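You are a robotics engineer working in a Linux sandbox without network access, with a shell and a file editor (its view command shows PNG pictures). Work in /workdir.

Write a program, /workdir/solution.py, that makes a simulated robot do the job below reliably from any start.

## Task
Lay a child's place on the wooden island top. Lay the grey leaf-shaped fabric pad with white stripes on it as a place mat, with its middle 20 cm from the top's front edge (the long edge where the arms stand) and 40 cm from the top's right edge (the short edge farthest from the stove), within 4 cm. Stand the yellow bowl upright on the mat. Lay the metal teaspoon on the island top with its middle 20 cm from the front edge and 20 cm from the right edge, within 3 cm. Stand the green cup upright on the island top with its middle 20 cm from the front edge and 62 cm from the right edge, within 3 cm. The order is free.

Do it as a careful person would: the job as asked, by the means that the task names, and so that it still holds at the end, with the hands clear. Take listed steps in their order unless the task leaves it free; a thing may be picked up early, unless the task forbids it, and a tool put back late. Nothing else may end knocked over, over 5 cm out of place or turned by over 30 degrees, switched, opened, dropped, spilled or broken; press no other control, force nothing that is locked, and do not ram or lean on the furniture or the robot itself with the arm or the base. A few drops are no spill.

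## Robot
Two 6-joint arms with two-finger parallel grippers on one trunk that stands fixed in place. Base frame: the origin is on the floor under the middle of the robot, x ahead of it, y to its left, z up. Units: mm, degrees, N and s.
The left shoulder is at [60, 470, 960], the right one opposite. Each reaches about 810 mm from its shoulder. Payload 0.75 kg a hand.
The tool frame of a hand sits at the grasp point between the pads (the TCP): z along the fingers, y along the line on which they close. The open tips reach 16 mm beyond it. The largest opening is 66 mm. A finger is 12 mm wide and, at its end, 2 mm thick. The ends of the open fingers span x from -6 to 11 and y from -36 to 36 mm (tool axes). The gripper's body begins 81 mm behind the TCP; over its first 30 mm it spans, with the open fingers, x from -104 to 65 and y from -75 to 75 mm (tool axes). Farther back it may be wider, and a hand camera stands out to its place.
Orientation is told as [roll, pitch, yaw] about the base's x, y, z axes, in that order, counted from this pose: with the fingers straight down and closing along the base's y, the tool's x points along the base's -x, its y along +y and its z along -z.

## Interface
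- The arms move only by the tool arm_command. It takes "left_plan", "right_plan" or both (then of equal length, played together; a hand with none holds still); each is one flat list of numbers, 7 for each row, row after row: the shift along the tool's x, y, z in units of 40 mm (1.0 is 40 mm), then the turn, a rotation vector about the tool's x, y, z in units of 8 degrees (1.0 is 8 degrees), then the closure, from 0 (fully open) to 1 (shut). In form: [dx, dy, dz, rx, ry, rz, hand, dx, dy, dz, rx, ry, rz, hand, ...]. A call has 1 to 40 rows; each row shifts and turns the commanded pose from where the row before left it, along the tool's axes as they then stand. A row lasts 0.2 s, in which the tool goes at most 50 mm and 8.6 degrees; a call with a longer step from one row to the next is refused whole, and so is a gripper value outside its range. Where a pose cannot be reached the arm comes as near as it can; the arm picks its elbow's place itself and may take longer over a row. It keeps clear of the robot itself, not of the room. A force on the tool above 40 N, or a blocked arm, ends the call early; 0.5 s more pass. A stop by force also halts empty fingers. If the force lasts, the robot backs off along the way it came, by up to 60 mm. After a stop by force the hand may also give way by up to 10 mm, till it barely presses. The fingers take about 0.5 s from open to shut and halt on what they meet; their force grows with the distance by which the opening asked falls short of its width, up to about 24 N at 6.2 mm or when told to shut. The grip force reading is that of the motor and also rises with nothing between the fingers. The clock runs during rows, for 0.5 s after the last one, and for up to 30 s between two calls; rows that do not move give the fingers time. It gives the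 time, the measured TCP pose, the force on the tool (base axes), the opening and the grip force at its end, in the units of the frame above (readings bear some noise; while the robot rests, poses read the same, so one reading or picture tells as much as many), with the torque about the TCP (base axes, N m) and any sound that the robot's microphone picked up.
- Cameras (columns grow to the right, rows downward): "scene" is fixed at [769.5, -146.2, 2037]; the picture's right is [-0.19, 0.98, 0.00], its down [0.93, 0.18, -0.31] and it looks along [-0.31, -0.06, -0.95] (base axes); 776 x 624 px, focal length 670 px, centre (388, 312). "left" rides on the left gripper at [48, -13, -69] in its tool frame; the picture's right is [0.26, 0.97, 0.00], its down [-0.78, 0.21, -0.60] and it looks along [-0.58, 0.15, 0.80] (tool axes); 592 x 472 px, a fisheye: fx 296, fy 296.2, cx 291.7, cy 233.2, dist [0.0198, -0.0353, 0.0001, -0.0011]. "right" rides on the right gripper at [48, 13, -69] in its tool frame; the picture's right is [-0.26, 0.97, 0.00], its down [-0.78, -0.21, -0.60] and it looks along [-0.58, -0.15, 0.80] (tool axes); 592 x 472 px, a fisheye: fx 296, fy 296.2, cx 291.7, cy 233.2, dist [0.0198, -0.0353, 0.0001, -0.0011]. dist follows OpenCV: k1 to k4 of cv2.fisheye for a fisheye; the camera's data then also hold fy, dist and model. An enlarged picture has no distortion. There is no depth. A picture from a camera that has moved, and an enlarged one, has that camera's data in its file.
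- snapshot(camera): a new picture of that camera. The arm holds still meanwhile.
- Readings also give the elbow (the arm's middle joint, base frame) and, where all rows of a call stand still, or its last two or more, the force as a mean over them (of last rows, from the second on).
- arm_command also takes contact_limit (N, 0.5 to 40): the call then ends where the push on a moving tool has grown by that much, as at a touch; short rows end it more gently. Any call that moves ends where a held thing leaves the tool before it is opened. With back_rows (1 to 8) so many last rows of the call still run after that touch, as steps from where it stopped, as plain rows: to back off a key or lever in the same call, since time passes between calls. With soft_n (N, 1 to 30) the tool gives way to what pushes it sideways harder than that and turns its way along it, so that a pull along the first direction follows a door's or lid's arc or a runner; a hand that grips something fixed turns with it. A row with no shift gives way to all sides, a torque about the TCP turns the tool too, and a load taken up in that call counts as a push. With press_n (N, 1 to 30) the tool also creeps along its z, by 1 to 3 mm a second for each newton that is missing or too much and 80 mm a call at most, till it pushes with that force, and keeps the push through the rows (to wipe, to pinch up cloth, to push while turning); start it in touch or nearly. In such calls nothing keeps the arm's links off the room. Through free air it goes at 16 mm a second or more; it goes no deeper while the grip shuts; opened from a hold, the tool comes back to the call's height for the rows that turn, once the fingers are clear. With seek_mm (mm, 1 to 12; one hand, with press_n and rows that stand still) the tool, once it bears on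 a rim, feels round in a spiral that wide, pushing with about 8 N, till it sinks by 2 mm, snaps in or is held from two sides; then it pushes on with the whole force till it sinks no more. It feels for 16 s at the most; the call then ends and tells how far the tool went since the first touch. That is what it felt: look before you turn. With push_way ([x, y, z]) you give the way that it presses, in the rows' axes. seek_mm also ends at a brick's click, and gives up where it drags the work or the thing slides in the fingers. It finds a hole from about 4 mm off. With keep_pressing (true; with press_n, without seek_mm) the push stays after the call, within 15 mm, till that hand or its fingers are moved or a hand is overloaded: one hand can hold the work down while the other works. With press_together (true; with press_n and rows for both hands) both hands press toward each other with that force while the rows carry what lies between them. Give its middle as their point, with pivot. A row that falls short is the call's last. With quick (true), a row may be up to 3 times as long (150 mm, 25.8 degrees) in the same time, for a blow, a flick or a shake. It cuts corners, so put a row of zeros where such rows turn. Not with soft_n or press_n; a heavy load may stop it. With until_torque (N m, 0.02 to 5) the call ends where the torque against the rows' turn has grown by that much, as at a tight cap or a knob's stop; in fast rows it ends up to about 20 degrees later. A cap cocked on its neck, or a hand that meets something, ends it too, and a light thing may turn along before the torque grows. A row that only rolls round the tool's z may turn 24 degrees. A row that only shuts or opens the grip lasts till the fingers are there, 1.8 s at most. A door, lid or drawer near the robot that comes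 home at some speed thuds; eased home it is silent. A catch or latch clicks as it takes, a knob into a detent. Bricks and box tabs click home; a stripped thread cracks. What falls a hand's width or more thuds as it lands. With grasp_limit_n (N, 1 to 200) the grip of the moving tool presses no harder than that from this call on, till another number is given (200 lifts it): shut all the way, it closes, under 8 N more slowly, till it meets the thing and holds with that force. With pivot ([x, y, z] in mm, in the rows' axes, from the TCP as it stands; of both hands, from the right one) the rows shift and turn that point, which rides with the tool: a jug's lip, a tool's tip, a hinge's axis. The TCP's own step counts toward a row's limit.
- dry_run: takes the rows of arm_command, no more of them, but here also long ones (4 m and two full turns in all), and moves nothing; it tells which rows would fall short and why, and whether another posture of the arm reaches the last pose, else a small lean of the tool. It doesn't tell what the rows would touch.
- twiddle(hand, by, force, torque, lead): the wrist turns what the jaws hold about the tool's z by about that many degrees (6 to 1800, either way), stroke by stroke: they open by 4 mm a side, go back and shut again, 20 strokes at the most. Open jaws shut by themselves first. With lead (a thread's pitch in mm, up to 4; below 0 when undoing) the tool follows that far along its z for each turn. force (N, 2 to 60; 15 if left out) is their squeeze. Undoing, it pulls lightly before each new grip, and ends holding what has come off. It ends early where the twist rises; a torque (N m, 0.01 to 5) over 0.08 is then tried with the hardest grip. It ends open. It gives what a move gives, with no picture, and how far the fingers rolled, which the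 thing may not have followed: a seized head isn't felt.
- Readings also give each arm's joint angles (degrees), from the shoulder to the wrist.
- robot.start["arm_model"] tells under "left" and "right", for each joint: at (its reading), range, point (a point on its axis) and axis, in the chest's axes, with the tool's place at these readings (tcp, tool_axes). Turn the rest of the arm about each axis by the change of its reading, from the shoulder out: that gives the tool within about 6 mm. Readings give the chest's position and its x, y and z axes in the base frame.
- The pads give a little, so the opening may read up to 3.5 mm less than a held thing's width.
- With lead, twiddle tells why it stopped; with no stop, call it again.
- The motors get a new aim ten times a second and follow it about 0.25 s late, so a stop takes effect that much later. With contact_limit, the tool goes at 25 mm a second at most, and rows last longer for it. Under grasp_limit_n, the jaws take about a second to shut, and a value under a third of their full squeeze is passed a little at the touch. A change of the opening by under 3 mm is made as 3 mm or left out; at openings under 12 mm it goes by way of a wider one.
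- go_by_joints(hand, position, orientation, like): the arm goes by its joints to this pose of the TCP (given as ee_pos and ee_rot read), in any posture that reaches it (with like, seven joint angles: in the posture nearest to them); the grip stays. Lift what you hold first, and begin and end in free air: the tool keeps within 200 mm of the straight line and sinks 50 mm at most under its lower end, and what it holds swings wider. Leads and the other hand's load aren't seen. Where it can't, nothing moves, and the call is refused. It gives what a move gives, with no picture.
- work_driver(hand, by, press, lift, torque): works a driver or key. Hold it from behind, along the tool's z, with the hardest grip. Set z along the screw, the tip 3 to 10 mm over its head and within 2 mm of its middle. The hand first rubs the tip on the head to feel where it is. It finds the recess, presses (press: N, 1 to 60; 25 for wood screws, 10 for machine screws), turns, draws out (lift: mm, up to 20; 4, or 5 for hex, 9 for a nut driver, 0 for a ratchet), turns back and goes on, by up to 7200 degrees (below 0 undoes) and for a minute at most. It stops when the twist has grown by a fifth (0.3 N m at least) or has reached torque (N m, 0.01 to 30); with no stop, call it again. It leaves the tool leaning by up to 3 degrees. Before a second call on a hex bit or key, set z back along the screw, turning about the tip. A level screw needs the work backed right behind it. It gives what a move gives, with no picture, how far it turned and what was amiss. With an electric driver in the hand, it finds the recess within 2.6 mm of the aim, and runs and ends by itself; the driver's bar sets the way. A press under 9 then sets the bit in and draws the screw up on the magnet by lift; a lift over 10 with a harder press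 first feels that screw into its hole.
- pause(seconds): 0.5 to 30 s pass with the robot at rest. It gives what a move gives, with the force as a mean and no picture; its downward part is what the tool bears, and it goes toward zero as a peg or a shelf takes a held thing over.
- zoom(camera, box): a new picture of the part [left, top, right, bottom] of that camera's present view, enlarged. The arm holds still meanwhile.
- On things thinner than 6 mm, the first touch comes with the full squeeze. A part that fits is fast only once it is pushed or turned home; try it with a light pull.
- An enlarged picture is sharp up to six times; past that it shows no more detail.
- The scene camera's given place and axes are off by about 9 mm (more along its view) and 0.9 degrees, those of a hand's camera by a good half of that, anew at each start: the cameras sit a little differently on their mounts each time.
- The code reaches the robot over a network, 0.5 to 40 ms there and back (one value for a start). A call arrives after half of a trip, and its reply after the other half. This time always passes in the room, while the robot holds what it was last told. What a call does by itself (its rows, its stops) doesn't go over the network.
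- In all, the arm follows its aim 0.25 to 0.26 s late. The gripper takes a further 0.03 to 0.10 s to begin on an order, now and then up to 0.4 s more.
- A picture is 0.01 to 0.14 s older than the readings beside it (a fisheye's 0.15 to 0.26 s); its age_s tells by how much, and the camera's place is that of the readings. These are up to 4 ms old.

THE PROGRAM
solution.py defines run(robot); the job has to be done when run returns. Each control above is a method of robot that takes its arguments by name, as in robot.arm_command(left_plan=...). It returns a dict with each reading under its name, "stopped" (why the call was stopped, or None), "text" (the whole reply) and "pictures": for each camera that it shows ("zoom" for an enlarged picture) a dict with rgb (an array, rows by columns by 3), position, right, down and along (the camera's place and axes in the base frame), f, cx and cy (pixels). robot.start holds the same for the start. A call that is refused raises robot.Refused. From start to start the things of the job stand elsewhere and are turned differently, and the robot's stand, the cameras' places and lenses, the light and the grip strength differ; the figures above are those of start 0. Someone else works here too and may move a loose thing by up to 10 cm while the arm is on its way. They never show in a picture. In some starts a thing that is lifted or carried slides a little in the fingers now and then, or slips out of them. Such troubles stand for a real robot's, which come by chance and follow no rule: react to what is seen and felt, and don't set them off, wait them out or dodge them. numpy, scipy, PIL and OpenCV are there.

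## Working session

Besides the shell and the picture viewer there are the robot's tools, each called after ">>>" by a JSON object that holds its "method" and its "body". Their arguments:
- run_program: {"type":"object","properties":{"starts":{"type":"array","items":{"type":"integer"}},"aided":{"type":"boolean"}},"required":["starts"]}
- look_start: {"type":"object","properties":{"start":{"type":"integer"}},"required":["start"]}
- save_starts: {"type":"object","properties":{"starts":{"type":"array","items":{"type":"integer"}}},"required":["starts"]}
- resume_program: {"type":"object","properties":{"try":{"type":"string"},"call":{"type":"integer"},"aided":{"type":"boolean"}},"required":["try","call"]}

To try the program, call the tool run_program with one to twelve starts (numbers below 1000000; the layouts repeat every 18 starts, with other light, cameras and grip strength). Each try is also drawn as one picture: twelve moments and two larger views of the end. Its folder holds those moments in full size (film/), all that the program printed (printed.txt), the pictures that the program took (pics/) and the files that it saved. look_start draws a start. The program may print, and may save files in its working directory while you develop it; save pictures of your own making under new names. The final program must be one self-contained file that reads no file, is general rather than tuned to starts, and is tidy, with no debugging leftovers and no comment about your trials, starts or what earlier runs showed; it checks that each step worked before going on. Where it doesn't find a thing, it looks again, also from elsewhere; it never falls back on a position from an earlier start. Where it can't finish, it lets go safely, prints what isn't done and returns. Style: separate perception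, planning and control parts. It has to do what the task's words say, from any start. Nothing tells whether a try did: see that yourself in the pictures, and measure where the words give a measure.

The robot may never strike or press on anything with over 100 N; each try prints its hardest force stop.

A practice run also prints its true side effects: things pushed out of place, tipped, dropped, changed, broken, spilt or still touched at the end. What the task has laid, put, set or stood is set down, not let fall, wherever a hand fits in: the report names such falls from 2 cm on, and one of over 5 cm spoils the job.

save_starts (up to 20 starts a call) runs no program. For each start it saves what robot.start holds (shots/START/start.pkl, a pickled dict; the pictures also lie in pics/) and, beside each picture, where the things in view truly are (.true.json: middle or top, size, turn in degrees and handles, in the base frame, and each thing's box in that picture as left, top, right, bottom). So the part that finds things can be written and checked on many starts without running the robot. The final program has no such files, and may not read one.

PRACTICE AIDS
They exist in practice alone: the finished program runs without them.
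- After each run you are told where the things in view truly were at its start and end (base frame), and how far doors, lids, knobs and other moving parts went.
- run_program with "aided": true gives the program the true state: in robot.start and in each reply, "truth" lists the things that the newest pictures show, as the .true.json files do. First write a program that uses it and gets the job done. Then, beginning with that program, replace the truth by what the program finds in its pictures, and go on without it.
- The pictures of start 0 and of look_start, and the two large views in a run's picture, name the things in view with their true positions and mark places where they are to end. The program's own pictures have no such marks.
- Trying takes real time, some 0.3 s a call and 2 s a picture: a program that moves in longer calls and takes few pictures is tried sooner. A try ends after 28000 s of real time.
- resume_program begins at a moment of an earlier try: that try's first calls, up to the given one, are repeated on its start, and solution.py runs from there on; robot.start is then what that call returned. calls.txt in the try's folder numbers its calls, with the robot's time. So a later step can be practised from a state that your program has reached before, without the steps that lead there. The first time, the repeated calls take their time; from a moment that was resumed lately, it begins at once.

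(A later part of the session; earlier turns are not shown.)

```bash
cd /workdir; wc -l dev/p_*.py dev/dbg.py; cat dev/build.sh; cat dev/p_head.py dev/p_view.py dev/p_island.py
```

```text
  317 dev/p_ctrl.py
  108 dev/p_flat.py
   51 dev/p_hand.py
  128 dev/p_head.py
   90 dev/p_island.py
  328 dev/p_plan.py
  104 dev/p_round.py
   88 dev/p_survey.py
   86 dev/p_view.py
   40 dev/dbg.py
 1340 total
#!/bin/bash
cd /workdir/dev
cat p_head.py p_view.py p_island.py p_hand.py p_round.py p_flat.py p_survey.py p_plan.py p_ctrl.py > ../solution.py
[ "$1" = final ] || cat dbg.py >> ../solution.py
python3 -m py_compile ../solution.py
"""Lays a child's place on the island top: mat, bowl, teaspoon and cup.

The program works in rounds. With both arms parked, the scene camera finds the island's edges
and the things on it; the planner picks the next move that is within reach and clear of
everything else; one arm carries it out, guided by its own camera and by touch. A move that goes
wrong is given up safely and planned afresh from the next picture.

Units are mm and degrees, in the robot's base frame unless a name or comment says otherwise.
"""
import copy
import itertools
from collections import Counter
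from dataclasses import dataclass, replace

import cv2
import numpy as np
from scipy import ndimage
from scipy.optimize import least_squares
from scipy.spatial.transform import Rotation

# Goals as (distance from the front edge, distance from the right edge). The bowl's is the mat's middle.
GOALS = {"mat": (200.0, 400.0), "spoon": (200.0, 200.0), "cup": (200.0, 620.0)}
TOLERANCES = {"mat": 40.0, "bowl": 50.0, "cup": 30.0, "spoon": 30.0}

TOP_Z, TOP_DEPTH, TOP_LENGTH = 905.0, 520.0, 1150.0
MAT_RADIUS, MAT_BULGE, MAT_HEIGHT, MAT_LOOP_REACH = 108.0, 7.0, 18.0, 142.0
SPOON_LENGTH, SPOON_HEIGHT = 140.0, 11.0
CLUTTER_HEIGHT = 150.0

FULL_OPENING, TIP_LENGTH = 66.0, 16.0
FINGER_OUTLINE = np.array([(7.3, 29.6, -15.0), (8.5, 0.3, 16.0), (-0.9, 0.0, 16.0), (-8.4, 0.0, -30.0)])
TOOL_DOWN = np.diag([-1.0, 1.0, -1.0])
X_AXIS, Y_AXIS, UP = np.eye(3)


# ======================================================================== Geometry

def turn(axis, degrees):
    return Rotation.from_rotvec(degrees * axis, degrees=True).as_matrix()


def leaning(lean):
    """The rotation by two small angles about x and y."""
    return Rotation.from_rotvec([lean[0], lean[1], 0.0], degrees=True).as_matrix()


def heading(degrees):
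    return np.stack([np.cos(np.radians(degrees)), np.sin(np.radians(degrees))], -1)


def bearing(vector):
    return float(np.degrees(np.arctan2(vector[1], vector[0])))


def wrap(degrees):
    return (degrees + 180.0) % 360.0 - 180.0


def length(vectors):
    return np.linalg.norm(vectors, axis=-1)


def at_height(xy, z):
    xy = np.asarray(xy, float)
    return np.concatenate([xy, np.broadcast_to(np.asarray(z, float), xy.shape[:-1])[..., None]], -1)


@dataclass(frozen=True)
class Frame:
    """A level frame: its origin and its turn."""
    origin: np.ndarray
    yaw: float = 0.0

    def to_base(self, xy):
        return self.origin + np.asarray(xy, float) @ heading(self.yaw + np.array([0.0, 90.0]))

    def from_base(self, xy):
        return (np.asarray(xy, float) - self.origin) @ heading(self.yaw + np.array([0.0, 90.0])).T


@dataclass(frozen=True)
class Pose:
    """A tool's place; the columns of axes are its x, y and z."""
    position: np.ndarray
    axes: np.ndarray

    def shifted(self, shift):
        return Pose(self.position + shift, self.axes)

    def backed_off(self, distance):
        return self.shifted(-distance * self.axes[:, 2])

    def swung(self, centre, degrees):
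        """The pose turned about an upright line through centre."""
        rotation = turn(UP, degrees)
        return Pose(centre + rotation @ (self.position - centre), rotation @ self.axes)

    def rotation_to(self, other):
        """The rotation vector, in this pose's axes, that turns it into the other."""
        return Rotation.from_matrix(self.axes.T @ other.axes).as_rotvec(degrees=True)

    def toward(self, other, share):
        rotation = Rotation.from_rotvec(share * self.rotation_to(other), degrees=True).as_matrix()
        return Pose(self.position + share * (other.position - self.position), self.axes @ rotation)


# ======================================================================== Perception

def disc(radius):
    return cv2.getStructuringElement(cv2.MORPH_ELLIPSE, (2 * radius + 1,) * 2)


def grown(mask, radius):
    return cv2.dilate(mask.astype(np.uint8), disc(radius)).astype(bool)


@dataclass(frozen=True)
class Sighting:
    """Where a thing was seen: the middle of its underside, its turn and lean, and how well it fitted (0 to 1)."""
    foot: np.ndarray
    yaw: float = 0.0
    lean: tuple = (0.0, 0.0)
    support: float = 0.0

    @property
    def xy(self):
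        return self.foot[:2]


class View:
    """A picture with its camera's geometry (pinhole or fisheye)."""

    def __init__(self, picture):
        self.rgb = np.asarray(picture["rgb"], np.float32)
        self.origin = np.array(picture["position"], float)
        u, _, vt = np.linalg.svd(np.array([picture[k] for k in ("right", "down", "along")], float))
        self.axes = u @ vt
        self.focal = np.array([picture["f"], picture.get("fy", picture["f"])], float)
        self.centre = np.array([picture["cx"], picture["cy"]], float)
        self.dist = np.array(picture["dist"], float) if picture.get("model") == "fisheye" else None
        self.hidden = ~self.shows(self.pixels())

    def pixels(self):
        height, width = self.rgb.shape[:2]
        return np.stack(np.meshgrid(np.arange(width), np.arange(height)), -1).astype(float)

    def corrected(self, rotation, shift):
        """The same picture from a camera that is turned and shifted in the base frame."""
        other = copy.copy(self)
        other.axes = self.axes @ rotation.T
        other.origin = self.origin + shift
        return other

    def hiding(self, mask):
        """The same picture with more pixels that are not to be trusted."""
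        other = copy.copy(self)
        other.hidden = self.hidden | mask
        return other

    def _bend(self, angle):
        return angle * np.polyval([*self.dist[::-1], 1.0], angle * angle)

    def project(self, points):
        q = (np.asarray(points, float) - self.origin) @ self.axes.T
        if self.dist is None:
            return q[..., :2] / np.maximum(q[..., 2:], 1e-3) * self.focal + self.centre
        off_axis = np.maximum(np.hypot(q[..., 0], q[..., 1]), 1e-9)
        angle = np.minimum(np.arctan2(off_axis, q[..., 2]), 1.4)
        return q[..., :2] * (self._bend(angle) / off_axis)[..., None] * self.focal + self.centre

    def rays(self, pixels):
        q = (np.asarray(pixels, float) - self.centre) / self.focal
        off_axis = np.maximum(np.hypot(q[..., 0], q[..., 1]), 1e-9)
        if self.dist is None:
            angle = np.arctan(off_axis)
        else:
            angles = np.linspace(0.0, 1.4, 200)
            angle = np.interp(off_axis, self._bend(angles), angles)
        return at_height(q * (np.sin(angle) / off_axis)[..., None], np.cos(angle)) @ self.axes

    def on_plane(self, pixels, z):
        rays = self.rays(pixels)
        return (self.origin + rays * ((z - self.origin[2]) / np.minimum(rays[..., 2:], -1e-3)))[..., :2]

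    def shows(self, pixels):
        height, width = self.rgb.shape[:2]
        inside = np.all((pixels > 2) & (pixels < (width - 3, height - 3)), -1)
        if self.dist is not None:
            inside &= length((pixels - self.centre) / self.focal) < 1.0
        return inside

    def sample(self, pixels, image=None):
        """Values of the picture (or of an image of its size) at a 2-D array of pixels."""
        pixels = np.clip(pixels, -1e4, 1e4).astype(np.float32)
        return cv2.remap(self.rgb if image is None else image, pixels, None, cv2.INTER_LINEAR,
                         borderMode=cv2.BORDER_REPLICATE)


class PlanView:
    """A picture redrawn as seen from straight above, on a level plane at height z."""

    def __init__(self, view, frame, x_range, y_range, z, cell):
        self.frame, self.corner, self.cell = frame, (x_range[0], y_range[0]), cell
        grid = np.stack(np.meshgrid(np.arange(*x_range, cell), np.arange(*y_range, cell), indexing="ij"), -1)
        self.xy = frame.to_base(grid)
        pixels = view.project(at_height(self.xy, z))
        self.valid = view.shows(pixels) & (view.sample(pixels, view.hidden.astype(np.float32)) == 0)
        self.rgb = view.sample(pixels)

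    def sample(self, image, xy):
        """Values of an image of the plan's size at points of the base frame."""
        cells = (self.frame.from_base(xy) - self.corner) / self.cell
        return ndimage.map_coordinates(image.astype(np.float32), np.moveaxis(cells, -1, 0), order=1)


def contrast(rgb, axis):
    """How much the colour changes along an axis, relative to its brightness."""
    smooth = np.log(ndimage.gaussian_filter1d(rgb, 1.0, axis=1 - axis) + 25.0)
    return length(np.gradient(smooth, axis=axis))


def rough_island(view):
    """The top's front right corner and turn, to a few millimetres."""
    best = (-1.0, 0.0, 0.0)
    for yaw in np.arange(-12.0, 12.1, 1.0):
        plan = PlanView(view, Frame(np.zeros(2), yaw), (120, 1020), (-350, 350), TOP_Z, 3.0)
        lines = (np.minimum(contrast(plan.rgb, 0), 0.15) * plan.valid).sum(1) / (plan.valid.sum(1) + 30)
        gap = int(TOP_DEPTH / plan.cell)
        pairs = lines[:-gap] * ndimage.maximum_filter1d(lines, 11)[gap:]
        best = max(best, (pairs.max(), yaw, 120 + plan.cell * pairs.argmax()))
    _, yaw, front = best
    frame = Frame(np.zeros(2), yaw)
    plan = PlanView(view, frame, (front + 25, front + TOP_DEPTH - 25), (-900, 600), TOP_Z, 2.0)
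    across = ndimage.maximum_filter1d(contrast(plan.rgb, 1), 5, axis=1)
    seen = plan.valid.sum(0)
    broken = (((across > 0.035) & plan.valid).sum(0) > 0.85 * seen) | (seen < 25)
    runs, count = ndimage.label(~broken)
    if not count:
        return None
    longest = np.flatnonzero(runs == np.bincount(runs[runs > 0]).argmax())
    return Frame(frame.to_base([front, -900 + plan.cell * (longest[0] - 3)]), yaw)


def edge_pixels(view, frame, start, end, reach):
    """Pixels of the first clear colour step met when crossing a line on the top from left to right."""
    line = np.linspace(start, end, 350)
    outward = heading(bearing(line[-1] - line[0]) - 90.0)
    offsets = np.arange(-reach, reach + 0.1, 1.0)
    pixels = view.project(at_height(frame.to_base(line[:, None] + offsets[:, None] * outward), TOP_Z))
    strength = contrast(ndimage.uniform_filter1d(view.sample(pixels), 5, axis=0), 1)[::5]
    pixels = pixels[::5]
    beyond = np.arange(len(offsets)) - (strength > 0.11).argmax(1)[:, None]
    found = pixels[np.arange(len(pixels)), (strength * (beyond >= 0) * (beyond < 6)).argmax(1)]
    return found[view.shows(pixels).all(1) & (strength.max(1) > 0.11)]


@dataclass(frozen=True)
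class Island:
    """The top's frame (x from the front edge, y from the right edge) and the scene camera's correction."""
    frame: Frame
    rotation: np.ndarray
    shift: np.ndarray

    def correct(self, scene_view):
        return scene_view.corrected(self.rotation, self.shift)

    def nudged(self, xy):
        """The island and the scene camera moved together, to agree with what a hand has seen."""
        return Island(Frame(self.frame.origin + xy, self.frame.yaw), self.rotation, self.shift + at_height(xy, 0.0))

    def inside(self, xy):
        """How far points lie inside the top's edges."""
        local = self.frame.from_base(xy)
        return np.minimum(local, (TOP_DEPTH, TOP_LENGTH) - local).min(-1)


def find_island(view):
    """Fits the top's three edges; their known shape also corrects the camera's tilt and height."""
    frame = rough_island(view)
    if frame is None:
        return None

    def unpack(p):
        return Island(Frame(p[:2], p[2]), leaning(p[3:5]), p[5] * UP)

    def misses(p, edges):
        island = unpack(p)
        fixed = island.correct(view)
        return [island.frame.from_base(fixed.on_plane(pixels, TOP_Z))[:, axis] - value
                for pixels, (axis, value) in zip(edges, ((0, 0.0), (0, TOP_DEPTH), (1, 0.0)))]

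    def residuals(p, edges):
        return np.concatenate([0.4 * np.concatenate(misses(p, edges)), p[3:] / (0.7, 0.7, 15.0)])

    lines = (((0, 900), (0, 30)), ((TOP_DEPTH, 30), (TOP_DEPTH, 900)), ((30, 0), (TOP_DEPTH - 30, 0)))
    p = np.array([*frame.origin, frame.yaw, 0.0, 0.0, 0.0])
    for reach, scale in ((28.0, 2.0), (16.0, 1.0), (8.0, 0.5)):
        island = unpack(p)
        fixed = island.correct(view)
        edges = [edge_pixels(fixed, island.frame, start, end, reach) for start, end in lines]
        p = least_squares(residuals, p, args=(edges,), loss="cauchy", f_scale=scale, x_scale=(10, 10, 1, 1, 1, 10)).x
    front, _, right = (np.sum(np.abs(miss) < 2.5) for miss in misses(p, edges))
    return unpack(p) if front >= 20 and right >= 20 else None
```

```bash
cd /workdir; cat dev/p_hand.py dev/p_round.py dev/p_flat.py dev/p_survey.py
```

```text
def in_tool_frame(view, pose):
    other = copy.copy(view)
    other.origin = pose.axes.T @ (view.origin - pose.position)
    other.axes = view.axes @ pose.axes
    return other


def finger_outline(side, opening, reach=1.0):
    """Corners of a finger's outline in the tool frame: outer flank, both ends of the tip, inner flank."""
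    corners = FINGER_OUTLINE.copy()
    corners[[0, 3]] = corners[[1, 2]] + reach * (corners[[0, 3]] - corners[[1, 2]])
    return (corners + (0.0, opening / 2, 0.0)) * (1, side, 1)


def find_camera_shift(view, pose, opening):
    """Where a hand's camera sits against its given place (tool frame), from the fingers in its picture."""
    local = in_tool_frame(view, pose)
    points, normals = [], []
    for side in (-1, 1):
        corners = finger_outline(side, opening, 0.6)
        middle = local.project(corners).mean(0)
        for a, b in zip(corners, corners[1:]):
            first, last = local.project([a, b])
            normal = heading(bearing(last - first) + 90.0)
            points.append(np.linspace(a, b, 14)[1:-1])
            normals += [normal * np.sign(normal @ (first - middle))] * 12
    points, normals = np.concatenate(points), np.array(normals)
    brightness = np.log(view.rgb[..., 0] + 15.0)
    shift = np.zeros(3)
    for step, count, blur in ((1.8, 12, 2.5), (0.4, 7, 0.7)):
        image = cv2.GaussianBlur(brightness, (0, 0), blur)
        ticks = step * np.arange(-count, count + 1)
        shifts = shift + np.stack(np.meshgrid(ticks, ticks, ticks), -1).reshape(-1, 3)
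        pixels = local.project(points - shifts[:, None])
        across = (1.0 + blur) * normals
        scores = np.tanh(view.sample(pixels + across, image) - view.sample(pixels - across, image)).mean(1)
        shift = shifts[scores.argmax()]
    return shift if scores.max() > 0.3 else None


def finger_mask(view, pose, opening):
    """Pixels of a hand's picture that its fingers may cover."""
    local = in_tool_frame(view, pose)
    mask = np.zeros(view.rgb.shape[:2], np.uint8)
    for side in (-1, 1):
        corners = local.project(finger_outline(side, opening))
        corners[[0, 3]] += 8.0 * (corners[[0, 3]] - corners[[1, 2]])
        cv2.fillPoly(mask, [corners.round().astype(np.int32)], 1)
    return grown(mask, 7)


def yellowness(rgb):
    r, g, b = np.moveaxis(rgb, -1, 0)
    return (g - b - 0.7 * np.maximum(r - g, 0) - 3.0 * np.maximum(g - r, 0)) / (g + 30.0)


def greenness(rgb):
    r, g, b = np.moveaxis(rgb, -1, 0)
    return (g - np.maximum(r, b)) / (g + 25.0)


@dataclass(frozen=True)
class Vessel:
    """A round, open thing: its outer profile as (height, radius) pairs, and how to tell its colour."""
    profile: tuple
    colour: object
    threshold: float

    @property
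    def height(self):
        return self.profile[-1][0]

    @property
    def radius(self):
        return self.profile[-1][1]

    def rings(self, count=12):
        heights = np.linspace(0.0, self.height, count)
        return heights, np.interp(heights, *zip(*self.profile))


VESSELS = {"bowl": Vessel(((0, 26.5), (8, 39), (16, 47), (24, 52), (32, 55), (46, 58.5)), yellowness, 0.45),
           "cup": Vessel(((0, 25.3), (85, 32)), greenness, 0.3)}


def free_outline(blob, hidden):
    """Pixels of a blob's outline that lie on its convex hull and border on nothing that hides it."""
    contours, _ = cv2.findContours(blob.astype(np.uint8), cv2.RETR_EXTERNAL, cv2.CHAIN_APPROX_NONE)
    outline = np.concatenate(contours)[:, 0]
    near_hull = np.zeros(blob.shape, np.uint8)
    cv2.polylines(near_hull, [cv2.convexHull(outline)], True, 1, 5)
    free = (near_hull > 0) & ~grown(hidden, 3)
    return outline[free[outline[:, 1], outline[:, 0]]].astype(float)


def vessel_outlines(view, vessel, search):
    """Outlines of the largest patches of the vessel's colour that reach into the searched pixels."""
    smooth = cv2.GaussianBlur(view.rgb, (0, 0), 1.0)
    score = vessel.colour(smooth)
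    usable = search & ~view.hidden
    if usable.sum() < 200:
        return []
    background = np.percentile(score[usable], 35)
    peak = cv2.erode(np.where(usable, score, -1.0).astype(np.float32), disc(3)).max()
    if peak - background < 0.13:
        return []
    patches = (score > background + vessel.threshold * (peak - background)) & ~view.hidden
    labels, count = ndimage.label(cv2.morphologyEx(patches.astype(np.uint8), cv2.MORPH_OPEN, disc(1)))
    areas = np.bincount(labels[usable], minlength=count + 1)[1:]
    shade = smooth.max(-1) < 0.35 * np.median(smooth.max(-1)[usable])
    blobs = [labels == k + 1 for k in np.argsort(-areas)[:3] if areas[k] > 150]
    if len(blobs) > 1:
        blobs.append(np.any(blobs[:2], 0))
    return [free_outline(blob, view.hidden | (shade & ~patches)) for blob in blobs]


def silhouette_gaps(origin, rays, vessel, foot, lean):
    """By how much each ray passes outside a vessel (mm); zero for the rays along its outline."""
    axes = leaning(lean)
    start, rays = (origin - foot) @ axes, rays @ axes
    heights, radii = vessel.rings()
    steps = (heights - start[2]) / np.minimum(rays[:, 2:], -0.05)
    offsets = start[:2] + steps[..., None] * rays[:, None, :2]
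    distance = length(offsets) + 1e-9
    slant = np.einsum("ijk,ik->ij", offsets, rays[:, :2]) / distance / rays[:, 2:]
    return ((distance - radii) / np.hypot(1.0, slant)).min(1)


def fit_vessel(view, vessel, outline, z, z_spread, lean_spread):
    outline = outline[::max(1, len(outline) // 150)]
    rays = view.rays(outline)
    start = np.median(view.on_plane(outline, z + 0.8 * vessel.height), 0)

    def gaps(p):
        return silhouette_gaps(view.origin, rays, vessel, p[:3], p[3:])

    def residuals(p):
        return np.concatenate([np.tanh(gaps(p) / soft) * soft * 0.25, (p[2:] - (z, 0, 0)) / spreads])

    p = np.array([*start, z, 0.0, 0.0])
    for soft, spreads in ((20.0, (0.3, 0.2, 0.2)), (5.0, (z_spread, 0.5, 0.5)), (2.5, (z_spread, *[lean_spread] * 2))):
        p = least_squares(residuals, p, max_nfev=30).x
    good = np.abs(gaps(p)) < 3.0
    around = outline[good] - view.project(p[:3] + 0.7 * vessel.height * UP)
    sectors = np.unique(np.floor(np.arctan2(around[:, 1], around[:, 0]) / np.pi * 12))
    return Sighting(p[:3], lean=tuple(p[3:]), support=len(sectors) / 24 * good.mean())


def find_vessel(view, vessel, search, z, z_spread=0.3, lean_spread=0.2):
    """An upright vessel that stands at about height z, or None."""
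    fits = [fit_vessel(view, vessel, outline, z, z_spread, lean_spread)
            for outline in vessel_outlines(view, vessel, search) if len(outline) > 30]
    return max((fit for fit in fits if fit.support > 0.3), key=lambda fit: fit.support, default=None)


def correlate(image, kernel):
    return cv2.filter2D(image.astype(np.float32), -1, kernel.astype(np.float32), borderType=cv2.BORDER_CONSTANT)


def kernel_grid(radius, cell):
    ticks = cell * np.arange(-int(radius / cell), int(radius / cell) + 1)
    return np.meshgrid(ticks, ticks, indexing="ij")


def peak_cell(image):
    return np.unravel_index(image.argmax(), image.shape)


def averaging(mask):
    return mask / mask.sum()


def find_mat(view, frame, x_range, y_range):
    """The striped pad: found by its stripes, measured by its outline, a square with round corners."""
    plan = PlanView(view, frame, x_range, y_range, TOP_Z + MAT_HEIGHT - 2.0, 2.0)
    valid = plan.valid
    warmth = plan.rgb @ np.float32([1.5, 0.0, -0.8])
    ground = cv2.morphologyEx(plan.rgb, cv2.MORPH_OPEN, disc(4))
    stripes = (np.log((plan.rgb[..., 2] + 10.0) / (ground[..., 2] + 10.0)) > 0.35) & valid
    stripes &= plan.rgb[..., 2] > 0.6 * plan.rgb[..., 0]
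    radius = np.hypot(*kernel_grid(145.0, plan.cell))
    density = correlate(stripes, averaging(radius < 100.0))
    if density.max() < 0.03:
        return None
    densest = length(plan.xy - plan.xy[peak_cell(density)])
    striped = grown(stripes, 9)
    warmth = cv2.morphologyEx(warmth, cv2.MORPH_OPEN, disc(4))
    grey = np.median(warmth[striped & valid & (densest < 90.0)])
    wood = np.percentile(warmth[valid & (densest < 220.0)], 75)
    woodiness = np.clip((warmth - grey) / max(wood - grey, 1.0), 0.0, 1.0)
    votes = valid * (1.0 * (striped & (woodiness < 0.3)) - (woodiness > 0.5))
    scores = correlate(votes, averaging(radius < 100.0) - averaging((radius > 118.0) & (radius < 140.0)))
    centre = plan.xy[peak_cell(scores * (density > 0.4 * density.max()))]

    angles = np.arange(0.0, 360.0, 3.0)
    spokes = centre + np.arange(80.0, 141.0)[:, None] * heading(angles)[:, None]
    across = plan.sample(woodiness, spokes)
    edge = spokes[np.arange(len(angles)), np.gradient(across, axis=1).argmax(1)]
    clean = (across[:, 0] < 0.3) & (across[:, -1] > 0.5) & (plan.sample(valid, spokes).min(1) > 0.9)
    edge = edge[clean & (plan.sample(striped, edge + 0.1 * (centre - edge)) > 0.5)]
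    if len(edge) < 15:
        return None

    def gaps(p):
        spoke = edge - p[:2]
        angle = np.arctan2(spoke[:, 1], spoke[:, 0]) - np.radians(p[2])
        return length(spoke) - MAT_RADIUS - MAT_BULGE * np.cos(4.0 * angle)

    fit = min((least_squares(gaps, [*centre, yaw], loss="cauchy", f_scale=2.0) for yaw in (0.0, 30.0, 60.0)),
              key=lambda result: result.cost)
    return Sighting(at_height(fit.x[:2], TOP_Z), support=np.sum(np.abs(gaps(fit.x)) < 5.0) / len(angles))


def spoon_parts(along, across):
    """Masks of a teaspoon's handle and bowl and of the bare wood beside each, from distances to its middle."""
    handle_gap = np.abs(across) - np.interp(along, (-55.0, 23.0), (4.5, 2.3))
    bowl_gap = 14.0 * (np.hypot((along - 46.5) / 23.0, across / 14.0) - 1.0)
    return ((handle_gap < 0) & (along > -69.0) & (along < 23.0),
            ((handle_gap > 2.0) & (handle_gap < 7.0) & (along > -76.0) & (along < 15.0))
            | ((handle_gap <= 2.0) & (along > -78.0) & (along < -72.0)),
            bowl_gap < 0,
            (bowl_gap > 2.0) & (bowl_gap < 7.0) & (along > 30.0))


def strangeness(plan):
    """How much each cell of a plan view differs from the wood around it, from 0 to 1."""
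    filled = np.where(plan.valid[..., None], plan.rgb, np.median(plan.rgb[plan.valid], 0))
    wood = cv2.medianBlur(filled.astype(np.uint8), 2 * int(35.0 / plan.cell) + 1)
    difference = np.log((filled + 15.0) / (wood + 15.0))
    tint = difference[..., 2] - difference[..., 0]
    return np.minimum(np.hypot(difference.mean(-1), 2.0 * tint) / 0.6, 1.0)


def match_spoon(plan, yaws):
    """The best place of the spoon's shape on a plan view, over the given turns."""
    image = strangeness(plan)
    x, y = kernel_grid(80.0, plan.cell)
    best = Sighting(np.zeros(3))
    for yaw in yaws:
        c, s = heading(yaw - plan.frame.yaw)
        handle, beside, bowl, around = map(averaging, spoon_parts(c * x + s * y, c * y - s * x))
        scores = np.sqrt(np.maximum(correlate(image, handle - beside), 0) * np.maximum(correlate(image, bowl - around), 0))
        cell = peak_cell(scores)
        if scores[cell] > best.support:
            best = Sighting(at_height(plan.xy[cell], TOP_Z), wrap(yaw), support=float(scores[cell]))
    return best


def find_spoon(view, frame, x_range, y_range):
    """The teaspoon; its yaw points from its handle to its bowl."""
    found, yaws = None, np.arange(0.0, 360.0, 5.0)
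    for cell in (2.0, 0.8):
        plan = PlanView(view, frame, x_range, y_range, TOP_Z + SPOON_HEIGHT, cell)
        if plan.valid.sum() < 500:
            return None
        found = match_spoon(plan, yaws)
        if found.support < 0.25:
            return None
        frame, x_range, y_range = Frame(found.xy, found.yaw), (-90.0, 90.0), (-36.0, 36.0)
        yaws = found.yaw + np.arange(-4.0, 4.1, 1.0)
    return found


def surface_points(name, sighting):
    """Points spread over a thing's outside."""
    around = heading(np.arange(0.0, 360.0, 10.0))
    if name in VESSELS:
        local = np.concatenate([at_height(radius * around, height) for height, radius in zip(*VESSELS[name].rings(5))])
    elif name == "mat":
        local = at_height((MAT_RADIUS + MAT_BULGE) * heading(np.arange(0.0, 360.0, 4.0)), MAT_HEIGHT)
    else:
        handle = np.linspace((-SPOON_LENGTH / 2, 0.0), (23.0, 0.0), 10)
        local = at_height(np.concatenate([handle, (46.5, 0.0) + (23.0, 14.0) * around[::3]]), SPOON_HEIGHT)
    return sighting.foot + local @ turn(UP, sighting.yaw).T


def covered_by(view, things, margin):
    """The pixels that show these things or lie within a margin (mm) of them."""
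    mask = np.zeros(view.rgb.shape[:2], np.uint8)
    offsets = at_height(margin * heading(np.arange(0.0, 360.0, 45.0)), 0.0)
    for name, sighting in things.items():
        pixels = view.project((surface_points(name, sighting)[:, None] + offsets).reshape(-1, 3))
        pixels = np.clip(pixels, -3000, 3000).round().astype(np.int32)
        cv2.fillConvexPoly(mask, cv2.convexHull(pixels), 1)
    return mask.astype(bool)


def ground_height(xy, things):
    """The height of what a thing at this place stands on: the mat or the top."""
    on_mat = "mat" in things and length(xy - things["mat"].xy) < MAT_RADIUS
    return TOP_Z + MAT_HEIGHT * on_mat


def find_thing(view, name, island, others, near=None):
    """Looks for a thing on the whole top, or near a place. A hand's camera is allowed to be off in tilt and height."""
    by_hand = view.dist is not None
    area = (island.frame, (-40.0, TOP_DEPTH + 40.0), (-60.0, TOP_LENGTH))
    if near is not None:
        area = (Frame(near), (-220.0, 220.0), (-220.0, 220.0))
    if name == "mat":
        found = find_mat(view, *area)
        return found if found and found.support > 0.2 else None
    on_top = view.on_plane(view.pixels(), TOP_Z)
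    inside = island.inside(on_top) > (8.0 if by_hand else 3.0)
    if name == "spoon":
        return find_spoon(view.hiding(~inside | covered_by(view, others, 4.0)), *area)
    if near is not None:
        inside &= length(on_top - near) < 260.0
    spreads = (6.0, 4.0) if by_hand else (0.3, 0.2)
    found = find_vessel(view, VESSELS[name], inside, TOP_Z if near is None else ground_height(near, others), *spreads)
    if found and near is None and ground_height(found.xy, others) > TOP_Z:
        found = find_vessel(view, VESSELS[name], inside, TOP_Z + MAT_HEIGHT, *spreads)
    return found


def find_clutter(view, island, things):
    """Points on the outlines of all else that stands on the top."""
    known = covered_by(view, things, 12.0)
    plan = PlanView(view.hiding(known), island.frame, (14.0, TOP_DEPTH - 14.0), (14.0, TOP_LENGTH - 14.0), TOP_Z, 2.0)
    edges = (np.hypot(contrast(plan.rgb, 0), contrast(plan.rgb, 1)) > 0.14) & ~grown(~plan.valid, 2)
    if "mat" in things:
        edges &= length(plan.xy - things["mat"].xy) > MAT_LOOP_REACH + 8.0
    labels, _ = ndimage.label(grown(edges, 2))
    edges &= np.bincount(labels.ravel(), edges.ravel())[labels] > 25
    return np.unique(np.round(plan.xy[edges] / 10.0), axis=0) * 10.0


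@dataclass(frozen=True)
class Layout:
    """What is known of the island top: the job's things by name, and the outlines of everything else."""
    island: Island
    things: dict
    clutter: np.ndarray

    def others(self, name):
        return {other: sighting for other, sighting in self.things.items() if other != name}

    def nudged(self, xy):
        things = {name: replace(seen, foot=seen.foot + at_height(xy, 0.0)) for name, seen in self.things.items()}
        return Layout(self.island.nudged(xy), things, self.clutter + xy)


def survey(scene_view, island):
    view, things = island.correct(scene_view), {}
    for name in TOLERANCES:
        found = find_thing(view, name, island, things)
        if found:
            things[name] = found
    return Layout(island, things, find_clutter(view, island, things))
```

```bash
cd /workdir; cat dev/p_plan.py
```

```text
# ======================================================================== Planning

TRAVEL_Z = TOP_Z + CLUTTER_HEIGHT + 45.0
HIGH_LOOK, LOW_LOOK = 110.0, 52.0
LEAST_CLEARANCE = 6.0


@dataclass(frozen=True)
class Hold:
    """How a thing is taken: the wall's slope, the TCP's depth under the rim, the opening, and the carrying height."""
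    slope: float
    depth: float
    opening: float
    lift: float


HOLDS = {"bowl": Hold(17.0, 7.0, 34.0, 14.0), "cup": Hold(4.5, 9.0, 30.0, 15.0), "spoon": Hold(0.0, 0.0, 30.0, 16.0)}


class Kinematics:
    """What one arm can reach, from the link lengths in the robot's arm model."""

    def __init__(self, start, side):
        model = start["arm_model"][side]
        shoulder, elbow, wrist = (np.array(model["point"][joint]) for joint in (1, 3, 5))
        self.side = side
        self.shoulder = np.array(start["chest position"]) + shoulder @ np.array(start["chest axes"])
        self.upper, self.fore = length(elbow - shoulder), length(wrist - elbow)
        self.hand = length(np.array(model["tcp"]) - wrist)

    def wrist(self, pose):
        return pose.backed_off(self.hand).position - self.shoulder

    def posture(self, pose):
        """The reach to spare, the wrist's bend and the hand's roll at a pose."""
        wrist = self.wrist(pose)
        span, radius = length(wrist), length(wrist[:2])
        outward = at_height(wrist[:2] / radius, 0.0)
        cosine = (self.fore ** 2 + span ** 2 - self.upper ** 2) / (2.0 * self.fore * span)
        slope = np.arctan2(radius, wrist[2]) + np.arccos(min(cosine, 1.0))
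        forearm = np.sin(slope) * outward + np.cos(slope) * UP
        x, y, z = pose.axes.T
        hinge = np.cross(forearm, z)
        bend = np.degrees(np.arctan2(length(hinge), forearm @ z))
        return self.upper + self.fore - span, bend, np.degrees(np.arctan2(hinge @ x, hinge @ y))

    def strain(self, pose):
        """A cost that grows toward the arm's limits and is infinite beyond them."""
        spare, bend, roll = self.posture(pose)
        if spare < 10.0 or not 20.0 < bend < 122.0 or abs(roll) > 165.0 or length(self.wrist(pose)[:2]) < 150.0:
            return np.inf
        return 0.02 * max(60.0 - spare, 0.0) ** 2 + 0.02 * abs(roll) + 0.3 * max(abs(roll) - 130.0, 0.0)

    def _unfold(self, pose):
        """A pose as the arm's bearing, the wrist's radius and height, and the tool's lean and spin in the arm's plane."""
        wrist = self.wrist(pose)
        local = turn(UP, -bearing(wrist)) @ pose.axes @ TOOL_DOWN
        axis = np.cross(UP, local[:, 2])
        lean = axis[:2] * np.degrees(np.arccos(np.clip(local[2, 2], -1.0, 1.0))) / max(length(axis), 1e-9)
        return np.array([bearing(wrist), length(wrist[:2]), wrist[2], *lean, bearing((leaning(lean).T @ local)[:, 0])])

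    def _fold(self, azimuth, radius, height, lean_x, lean_y, spin):
        axes = turn(UP, azimuth) @ leaning((lean_x, lean_y)) @ turn(UP, spin) @ TOOL_DOWN
        return Pose(self.shoulder + at_height(radius * heading(azimuth), height) + self.hand * axes[:, 2], axes)

    def swing(self, start, end):
        """A path round the shoulder that keeps the hand's roll within its range."""
        return [self._fold(*values) for values in np.linspace(self._unfold(start), self._unfold(end), 13)[1:]]

    def overhead(self, pose):
        """The pose at travelling height, drawn toward the shoulder as far as the arm needs."""
        raised = pose.shifted(max(TRAVEL_Z - pose.position[2], 0.0) * UP)
        inward = -at_height(heading(bearing(self.wrist(raised))), 0.0)
        while self.posture(raised)[0] < 30.0 and length(self.wrist(raised)[:2]) > 200.0:
            raised = raised.shifted(5.0 * inward)
        return raised

    def park(self):
        """A pose over the robot's own stand, out of the scene camera's view of the island."""
        return self._fold(-np.sign(self.shoulder[1]) * 72.0, 260.0, TRAVEL_Z + 20.0 + self.hand - self.shoulder[2], 0, 0, 0)


def obstacle_points(layout, name):
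    """Points on everything but the named thing."""
    columns = [at_height(layout.clutter, TOP_Z + share * CLUTTER_HEIGHT) for share in (0.05, 0.5, 1.0)]
    return np.concatenate(columns + [surface_points(*other) for other in layout.others(name).items()])


def hand_clearance(pose, opening, points):
    """The least gap between points and the fingers, the gripper's body or its camera."""
    local = (points - pose.position) @ pose.axes
    x, y, z = local[length(local) < 260.0].T
    flank = np.minimum(2.0 + 0.9 * (TIP_LENGTH - z), 45.0)
    fingers = np.max([np.abs(x) - 18.0, 0.75 * (np.abs(y) - opening / 2 - flank), z - TIP_LENGTH], 0)
    body = np.max([-104.0 - x, x - 65.0, np.abs(y) - 75.0, z + 81.0], 0)
    camera = length(np.stack([x - 48.0, y, z + 69.0], -1)) - 28.0
    return np.min([fingers, body, camera], initial=100.0)


def thing_clearance(name, sighting, points):
    """The least gap, seen from above, between a thing and the points that are as high as some part of it."""
    local = (points - sighting.foot) @ turn(UP, sighting.yaw)
    local = local[local[:, 2] > 0.0]
    if name in VESSELS:
        gaps = length(local[:, :2]) - np.interp(local[:, 2], *VESSELS[name].rings())
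    elif name == "mat":
        gaps = length(local[:, :2]) - MAT_RADIUS - MAT_BULGE
    else:
        gaps = np.hypot(np.maximum(np.abs(local[:, 0]) - SPOON_LENGTH / 2 + 14.0, 0.0), local[:, 1]) - 14.0
    return np.min(gaps, initial=100.0)


def crowding(clearance):
    """A cost that grows as a gap narrows and is infinite when it is too narrow."""
    return np.inf if clearance < LEAST_CLEARANCE else 0.03 * max(35.0 - clearance, 0.0) ** 2


def grasp_pose(name, thing, around, flip, lean):
    """The TCP on a vessel's rim at a bearing from its middle, or on the spoon's neck; lean is about the closing line."""
    if name == "spoon":
        axes = turn(UP, thing.yaw + flip) @ turn(Y_AXIS, lean) @ TOOL_DOWN
        return Pose(thing.foot, axes).backed_off(TIP_LENGTH)
    vessel, hold = VESSELS[name], HOLDS[name]
    wall = turn(UP, around - 90.0) @ turn(X_AXIS, -hold.slope)
    rim = thing.foot + at_height((vessel.radius - 1.5) * heading(around), vessel.height)
    return Pose(rim - hold.depth * wall[:, 2], wall @ turn(Y_AXIS, lean) @ turn(UP, flip) @ TOOL_DOWN)


def routes(start, end):
    """The straight way between two places, then ways round a corner that lies ever farther to one side."""
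    shares = np.linspace(0.0, 1.0, 13)[:, None]
    sideways = heading(bearing(end - start) + 90.0)
    for detour in (0.0, 40.0, -40.0, 80.0, -80.0, 130.0, -130.0):
        yield start + shares * (end - start) + detour * sideways * (1.0 - np.abs(2.0 * shares - 1.0))


@dataclass(frozen=True)
class Move:
    """One thing's move by one arm: the TCP where it takes hold, along the way, and where it lets go."""
    name: str
    side: str
    opening: float
    grasp: Pose
    path: list
    release: Pose

    def shifted(self, shift):
        return replace(self, grasp=self.grasp.shifted(shift), release=self.release.shifted(shift),
                       path=[pose.shifted(shift) for pose in self.path])


def access_cost(arm, pose, opening, points):
    """The cost of coming down to a pose, or of leaving it."""
    strain = max(arm.strain(pose), arm.strain(pose.shifted(30.0 * UP)), arm.strain(pose.backed_off(LOW_LOOK)))
    if np.isinf(strain):
        return strain
    low = pose.backed_off(LOW_LOOK)
    high = arm.overhead(pose.backed_off(HIGH_LOOK))
    gaps = [hand_clearance(pose, opening, points), hand_clearance(low, FULL_OPENING, points),
            hand_clearance(low.toward(high, 0.5), FULL_OPENING, points)]
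    return strain + crowding(min(gaps))


def standing_up(points, ground):
    """The points that rise above a mat lying under or beside the hand."""
    return points[points[:, 2] > ground + 1.0]


def carry_path(arm, layout, name, grasp, goal, swing, points):
    """The TCP's way with the thing held level just above what it crosses, or None if there is no free one."""
    thing, hold = layout.things[name], HOLDS[name]
    for route in routes(thing.xy, goal.xy):
        lift = TOP_Z + hold.lift
        if name in VESSELS and "mat" in layout.things:
            gap = length(route - layout.things["mat"].xy).min() - MAT_RADIUS - MAT_BULGE
            lift += MAT_HEIGHT * (gap < VESSELS[name].radius)
        path = []
        for xy, angle in zip(route, np.linspace(0.0, swing, len(route))):
            carried = Sighting(at_height(xy, lift), thing.yaw + angle)
            pose = grasp.swung(thing.foot, angle).shifted(carried.foot - thing.foot)
            least = min(thing_clearance(name, thing, points), LEAST_CLEARANCE) - 1.0
            if (thing_clearance(name, carried, points) < least or np.isinf(arm.strain(pose))
                    or hand_clearance(pose, 0.0, points) < LEAST_CLEARANCE
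                    or layout.island.inside(xy) < min(layout.island.inside(thing.xy), 40.0) - 1.0
                    or (path and abs(arm.posture(pose)[2] - arm.posture(path[-1])[2]) > 90.0)):
                break
            path.append(pose)
        else:
            return path
    return None


def plan_carry(arms, layout, name, goal):
    """The easiest way to pick a thing up and set it down at the goal, or None."""
    thing, hold = layout.things[name], HOLDS[name]
    points = obstacle_points(layout, name)
    tall = standing_up(points, TOP_Z + MAT_HEIGHT)
    if name == "spoon":
        pairs = [(0.0, wrap(goal.yaw - thing.yaw) + extra) for extra in (0.0, 180.0, -180.0)]
    else:
        pairs = list(itertools.product(np.arange(0.0, 360.0, 15.0), np.arange(-180.0, 181.0, 15.0)))
    options = []
    for arm, flip, lean in itertools.product(arms, (0.0, 180.0), (0.0, 13.0, -13.0, 26.0, -26.0)):
        taking, leaving = {}, {}
        for around, swing in pairs:
            if around not in taking:
                grasp = grasp_pose(name, thing, around, flip, lean)
                taking[around] = grasp, access_cost(arm, grasp, hold.opening, points if name == "spoon" else tall)
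            grasp, cost = taking[around]
            if np.isinf(cost):
                continue
            end = (around + swing) % 360.0
            if end not in leaving:
                release = grasp.swung(thing.foot, swing).shifted(goal.foot - thing.foot)
                leaving[end] = release, access_cost(arm, release, hold.opening, tall)
            release, more = leaving[end]
            cost += more + 0.35 * abs(lean) + 0.04 * abs(swing)
            if name == "spoon":
                cost += 0.1 * abs(wrap(thing.yaw + swing - goal.yaw))
            if np.isfinite(cost):
                options.append((cost, arm, grasp, swing, release))
    for _, arm, grasp, swing, release in sorted(options, key=lambda option: option[0])[:60]:
        path = carry_path(arm, layout, name, grasp, goal, swing, points)
        if path:
            return Move(name, arm.side, hold.opening, grasp, path, release)
    return None


def riding_on_mat(layout):
    return [name for name, seen in layout.others("mat").items() if ground_height(seen.xy, layout.things) > TOP_Z]


def without(layout, names):
    return replace(layout, things={name: seen for name, seen in layout.things.items() if name not in names})


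def plan_slide(arms, layout, goal):
    """The easiest way to slide the mat to the goal under two fingertips, or None."""
    mat = layout.things["mat"]
    points = obstacle_points(without(layout, riding_on_mat(layout)), "mat")
    least = min(thing_clearance("mat", mat, points), LEAST_CLEARANCE) - 1.0
    route = next((route for route in routes(mat.xy, goal.xy)
                  if all(thing_clearance("mat", Sighting(at_height(xy, TOP_Z)), points) > least
                         and layout.island.inside(xy) > min(layout.island.inside(mat.xy), MAT_RADIUS) - 1.0
                         for xy in route)), None)
    if route is None:
        return None
    tall, fixed = (standing_up(p, TOP_Z + MAT_HEIGHT) for p in (obstacle_points(layout, "mat"), points))
    options = []
    for arm in arms:
        outward = bearing(at_height(route.mean(0), 0.0) - arm.shoulder)
        for inset, lean in itertools.product((0.0, 25.0, 50.0), (0.0, 10.0, 20.0, 30.0)):
            axes = turn(UP, outward) @ turn(Y_AXIS, -lean) @ TOOL_DOWN
            path = [Pose(at_height(xy - inset * heading(outward), TOP_Z + MAT_HEIGHT), axes).backed_off(TIP_LENGTH)
                    for xy in route]
            cost = access_cost(arm, path[0], FULL_OPENING, tall) + access_cost(arm, path[-1], FULL_OPENING, fixed)
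            cost += max(crowding(hand_clearance(pose, FULL_OPENING, fixed)) for pose in path)
            options.append((cost + 0.1 * inset + 0.2 * lean, Move("mat", arm.side, FULL_OPENING, path[0], path, path[-1])))
    cost, move = min(options, key=lambda option: option[0])
    return move if np.isfinite(cost) else None


def goal_of(layout, name):
    """Where a thing is to end. The spoon's handle points to the front edge."""
    frame = layout.island.frame
    if name == "bowl":
        return Sighting(layout.things["mat"].foot + MAT_HEIGHT * UP)
    return Sighting(at_height(frame.to_base(GOALS[name]), TOP_Z), frame.yaw)


def distance_to_goal(layout, name):
    """How far a thing is from its goal; infinite if that can't be told."""
    if name not in layout.things or (name == "bowl" and "mat" not in layout.things):
        return np.inf
    return float(length(layout.things[name].xy - goal_of(layout, name).xy))


def plan_move(arms, layout, name, goal):
    """A move to the goal, or to a free place so near that it still counts."""
    points = obstacle_points(layout, name)
    near = [0.4 * TOLERANCES[name] * at_height(heading(angle), 0.0) for angle in np.arange(0.0, 360.0, 45.0)]
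    goals = [replace(goal, foot=goal.foot + shift) for shift in near]
    roomiest = max(goals, key=lambda other: thing_clearance(name, other, points))
    for target in (goal, roomiest):
        if name == "mat":
            move = plan_slide(arms, layout, target)
        else:
            free = thing_clearance(name, target, points) > LEAST_CLEARANCE
            move = plan_carry(arms, layout, name, target) if free else None
        if move:
            return move
    return None


def plan_aside(arms, layout, name, blocked):
    """A move that puts a thing down nearby, out of the blocked thing's way and off every goal."""
    frame, thing = layout.island.frame, layout.things[name]
    lane = np.linspace(layout.things[blocked].xy, goal_of(layout, blocked).xy, 8)
    reserved = [surface_points(blocked, Sighting(at_height(xy, TOP_Z + 1.0))) for xy in lane]
    reserved += [surface_points(other, goal_of(layout, other)) for other in GOALS if other != name]
    points = np.concatenate(reserved + [obstacle_points(layout, name)])
    mats = [frame.to_base(GOALS["mat"])] + [seen.xy for other, seen in layout.things.items() if other == "mat"]
    spots = frame.to_base(list(itertools.product(np.arange(75.0, 400.0, 25.0), np.arange(80.0, 900.0, 25.0))))
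    places = (replace(thing, foot=at_height(xy, TOP_Z)) for xy in sorted(spots, key=lambda xy: length(xy - thing.xy))
              if length(xy - thing.xy) > 30.0 and length(xy - mats).min() > MAT_RADIUS)
    free = (place for place in places if thing_clearance(name, place, points) > 25.0)
    return next(filter(None, (plan_carry(arms, layout, name, place) for place in itertools.islice(free, 6))), None)


def next_move(arms, layout, pending):
    """The next move for the things not yet in place: straight to a goal if one can, else clearing the way."""
    ready = [name for name in pending if name in layout.things and np.isfinite(distance_to_goal(layout, name))
             and not (name == "bowl" and "mat" in pending)]
    for name in ready:
        move = plan_move(arms, layout, name, goal_of(layout, name))
        if move:
            return move
    for name in ready:
        for blocker in HOLDS:
            if blocker == name or blocker not in layout.things:
                continue
            if plan_move(arms, without(layout, [blocker]), name, goal_of(layout, name)):
                move = plan_aside(arms, layout, blocker, name)
                if move:
                    return move
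    return None
```

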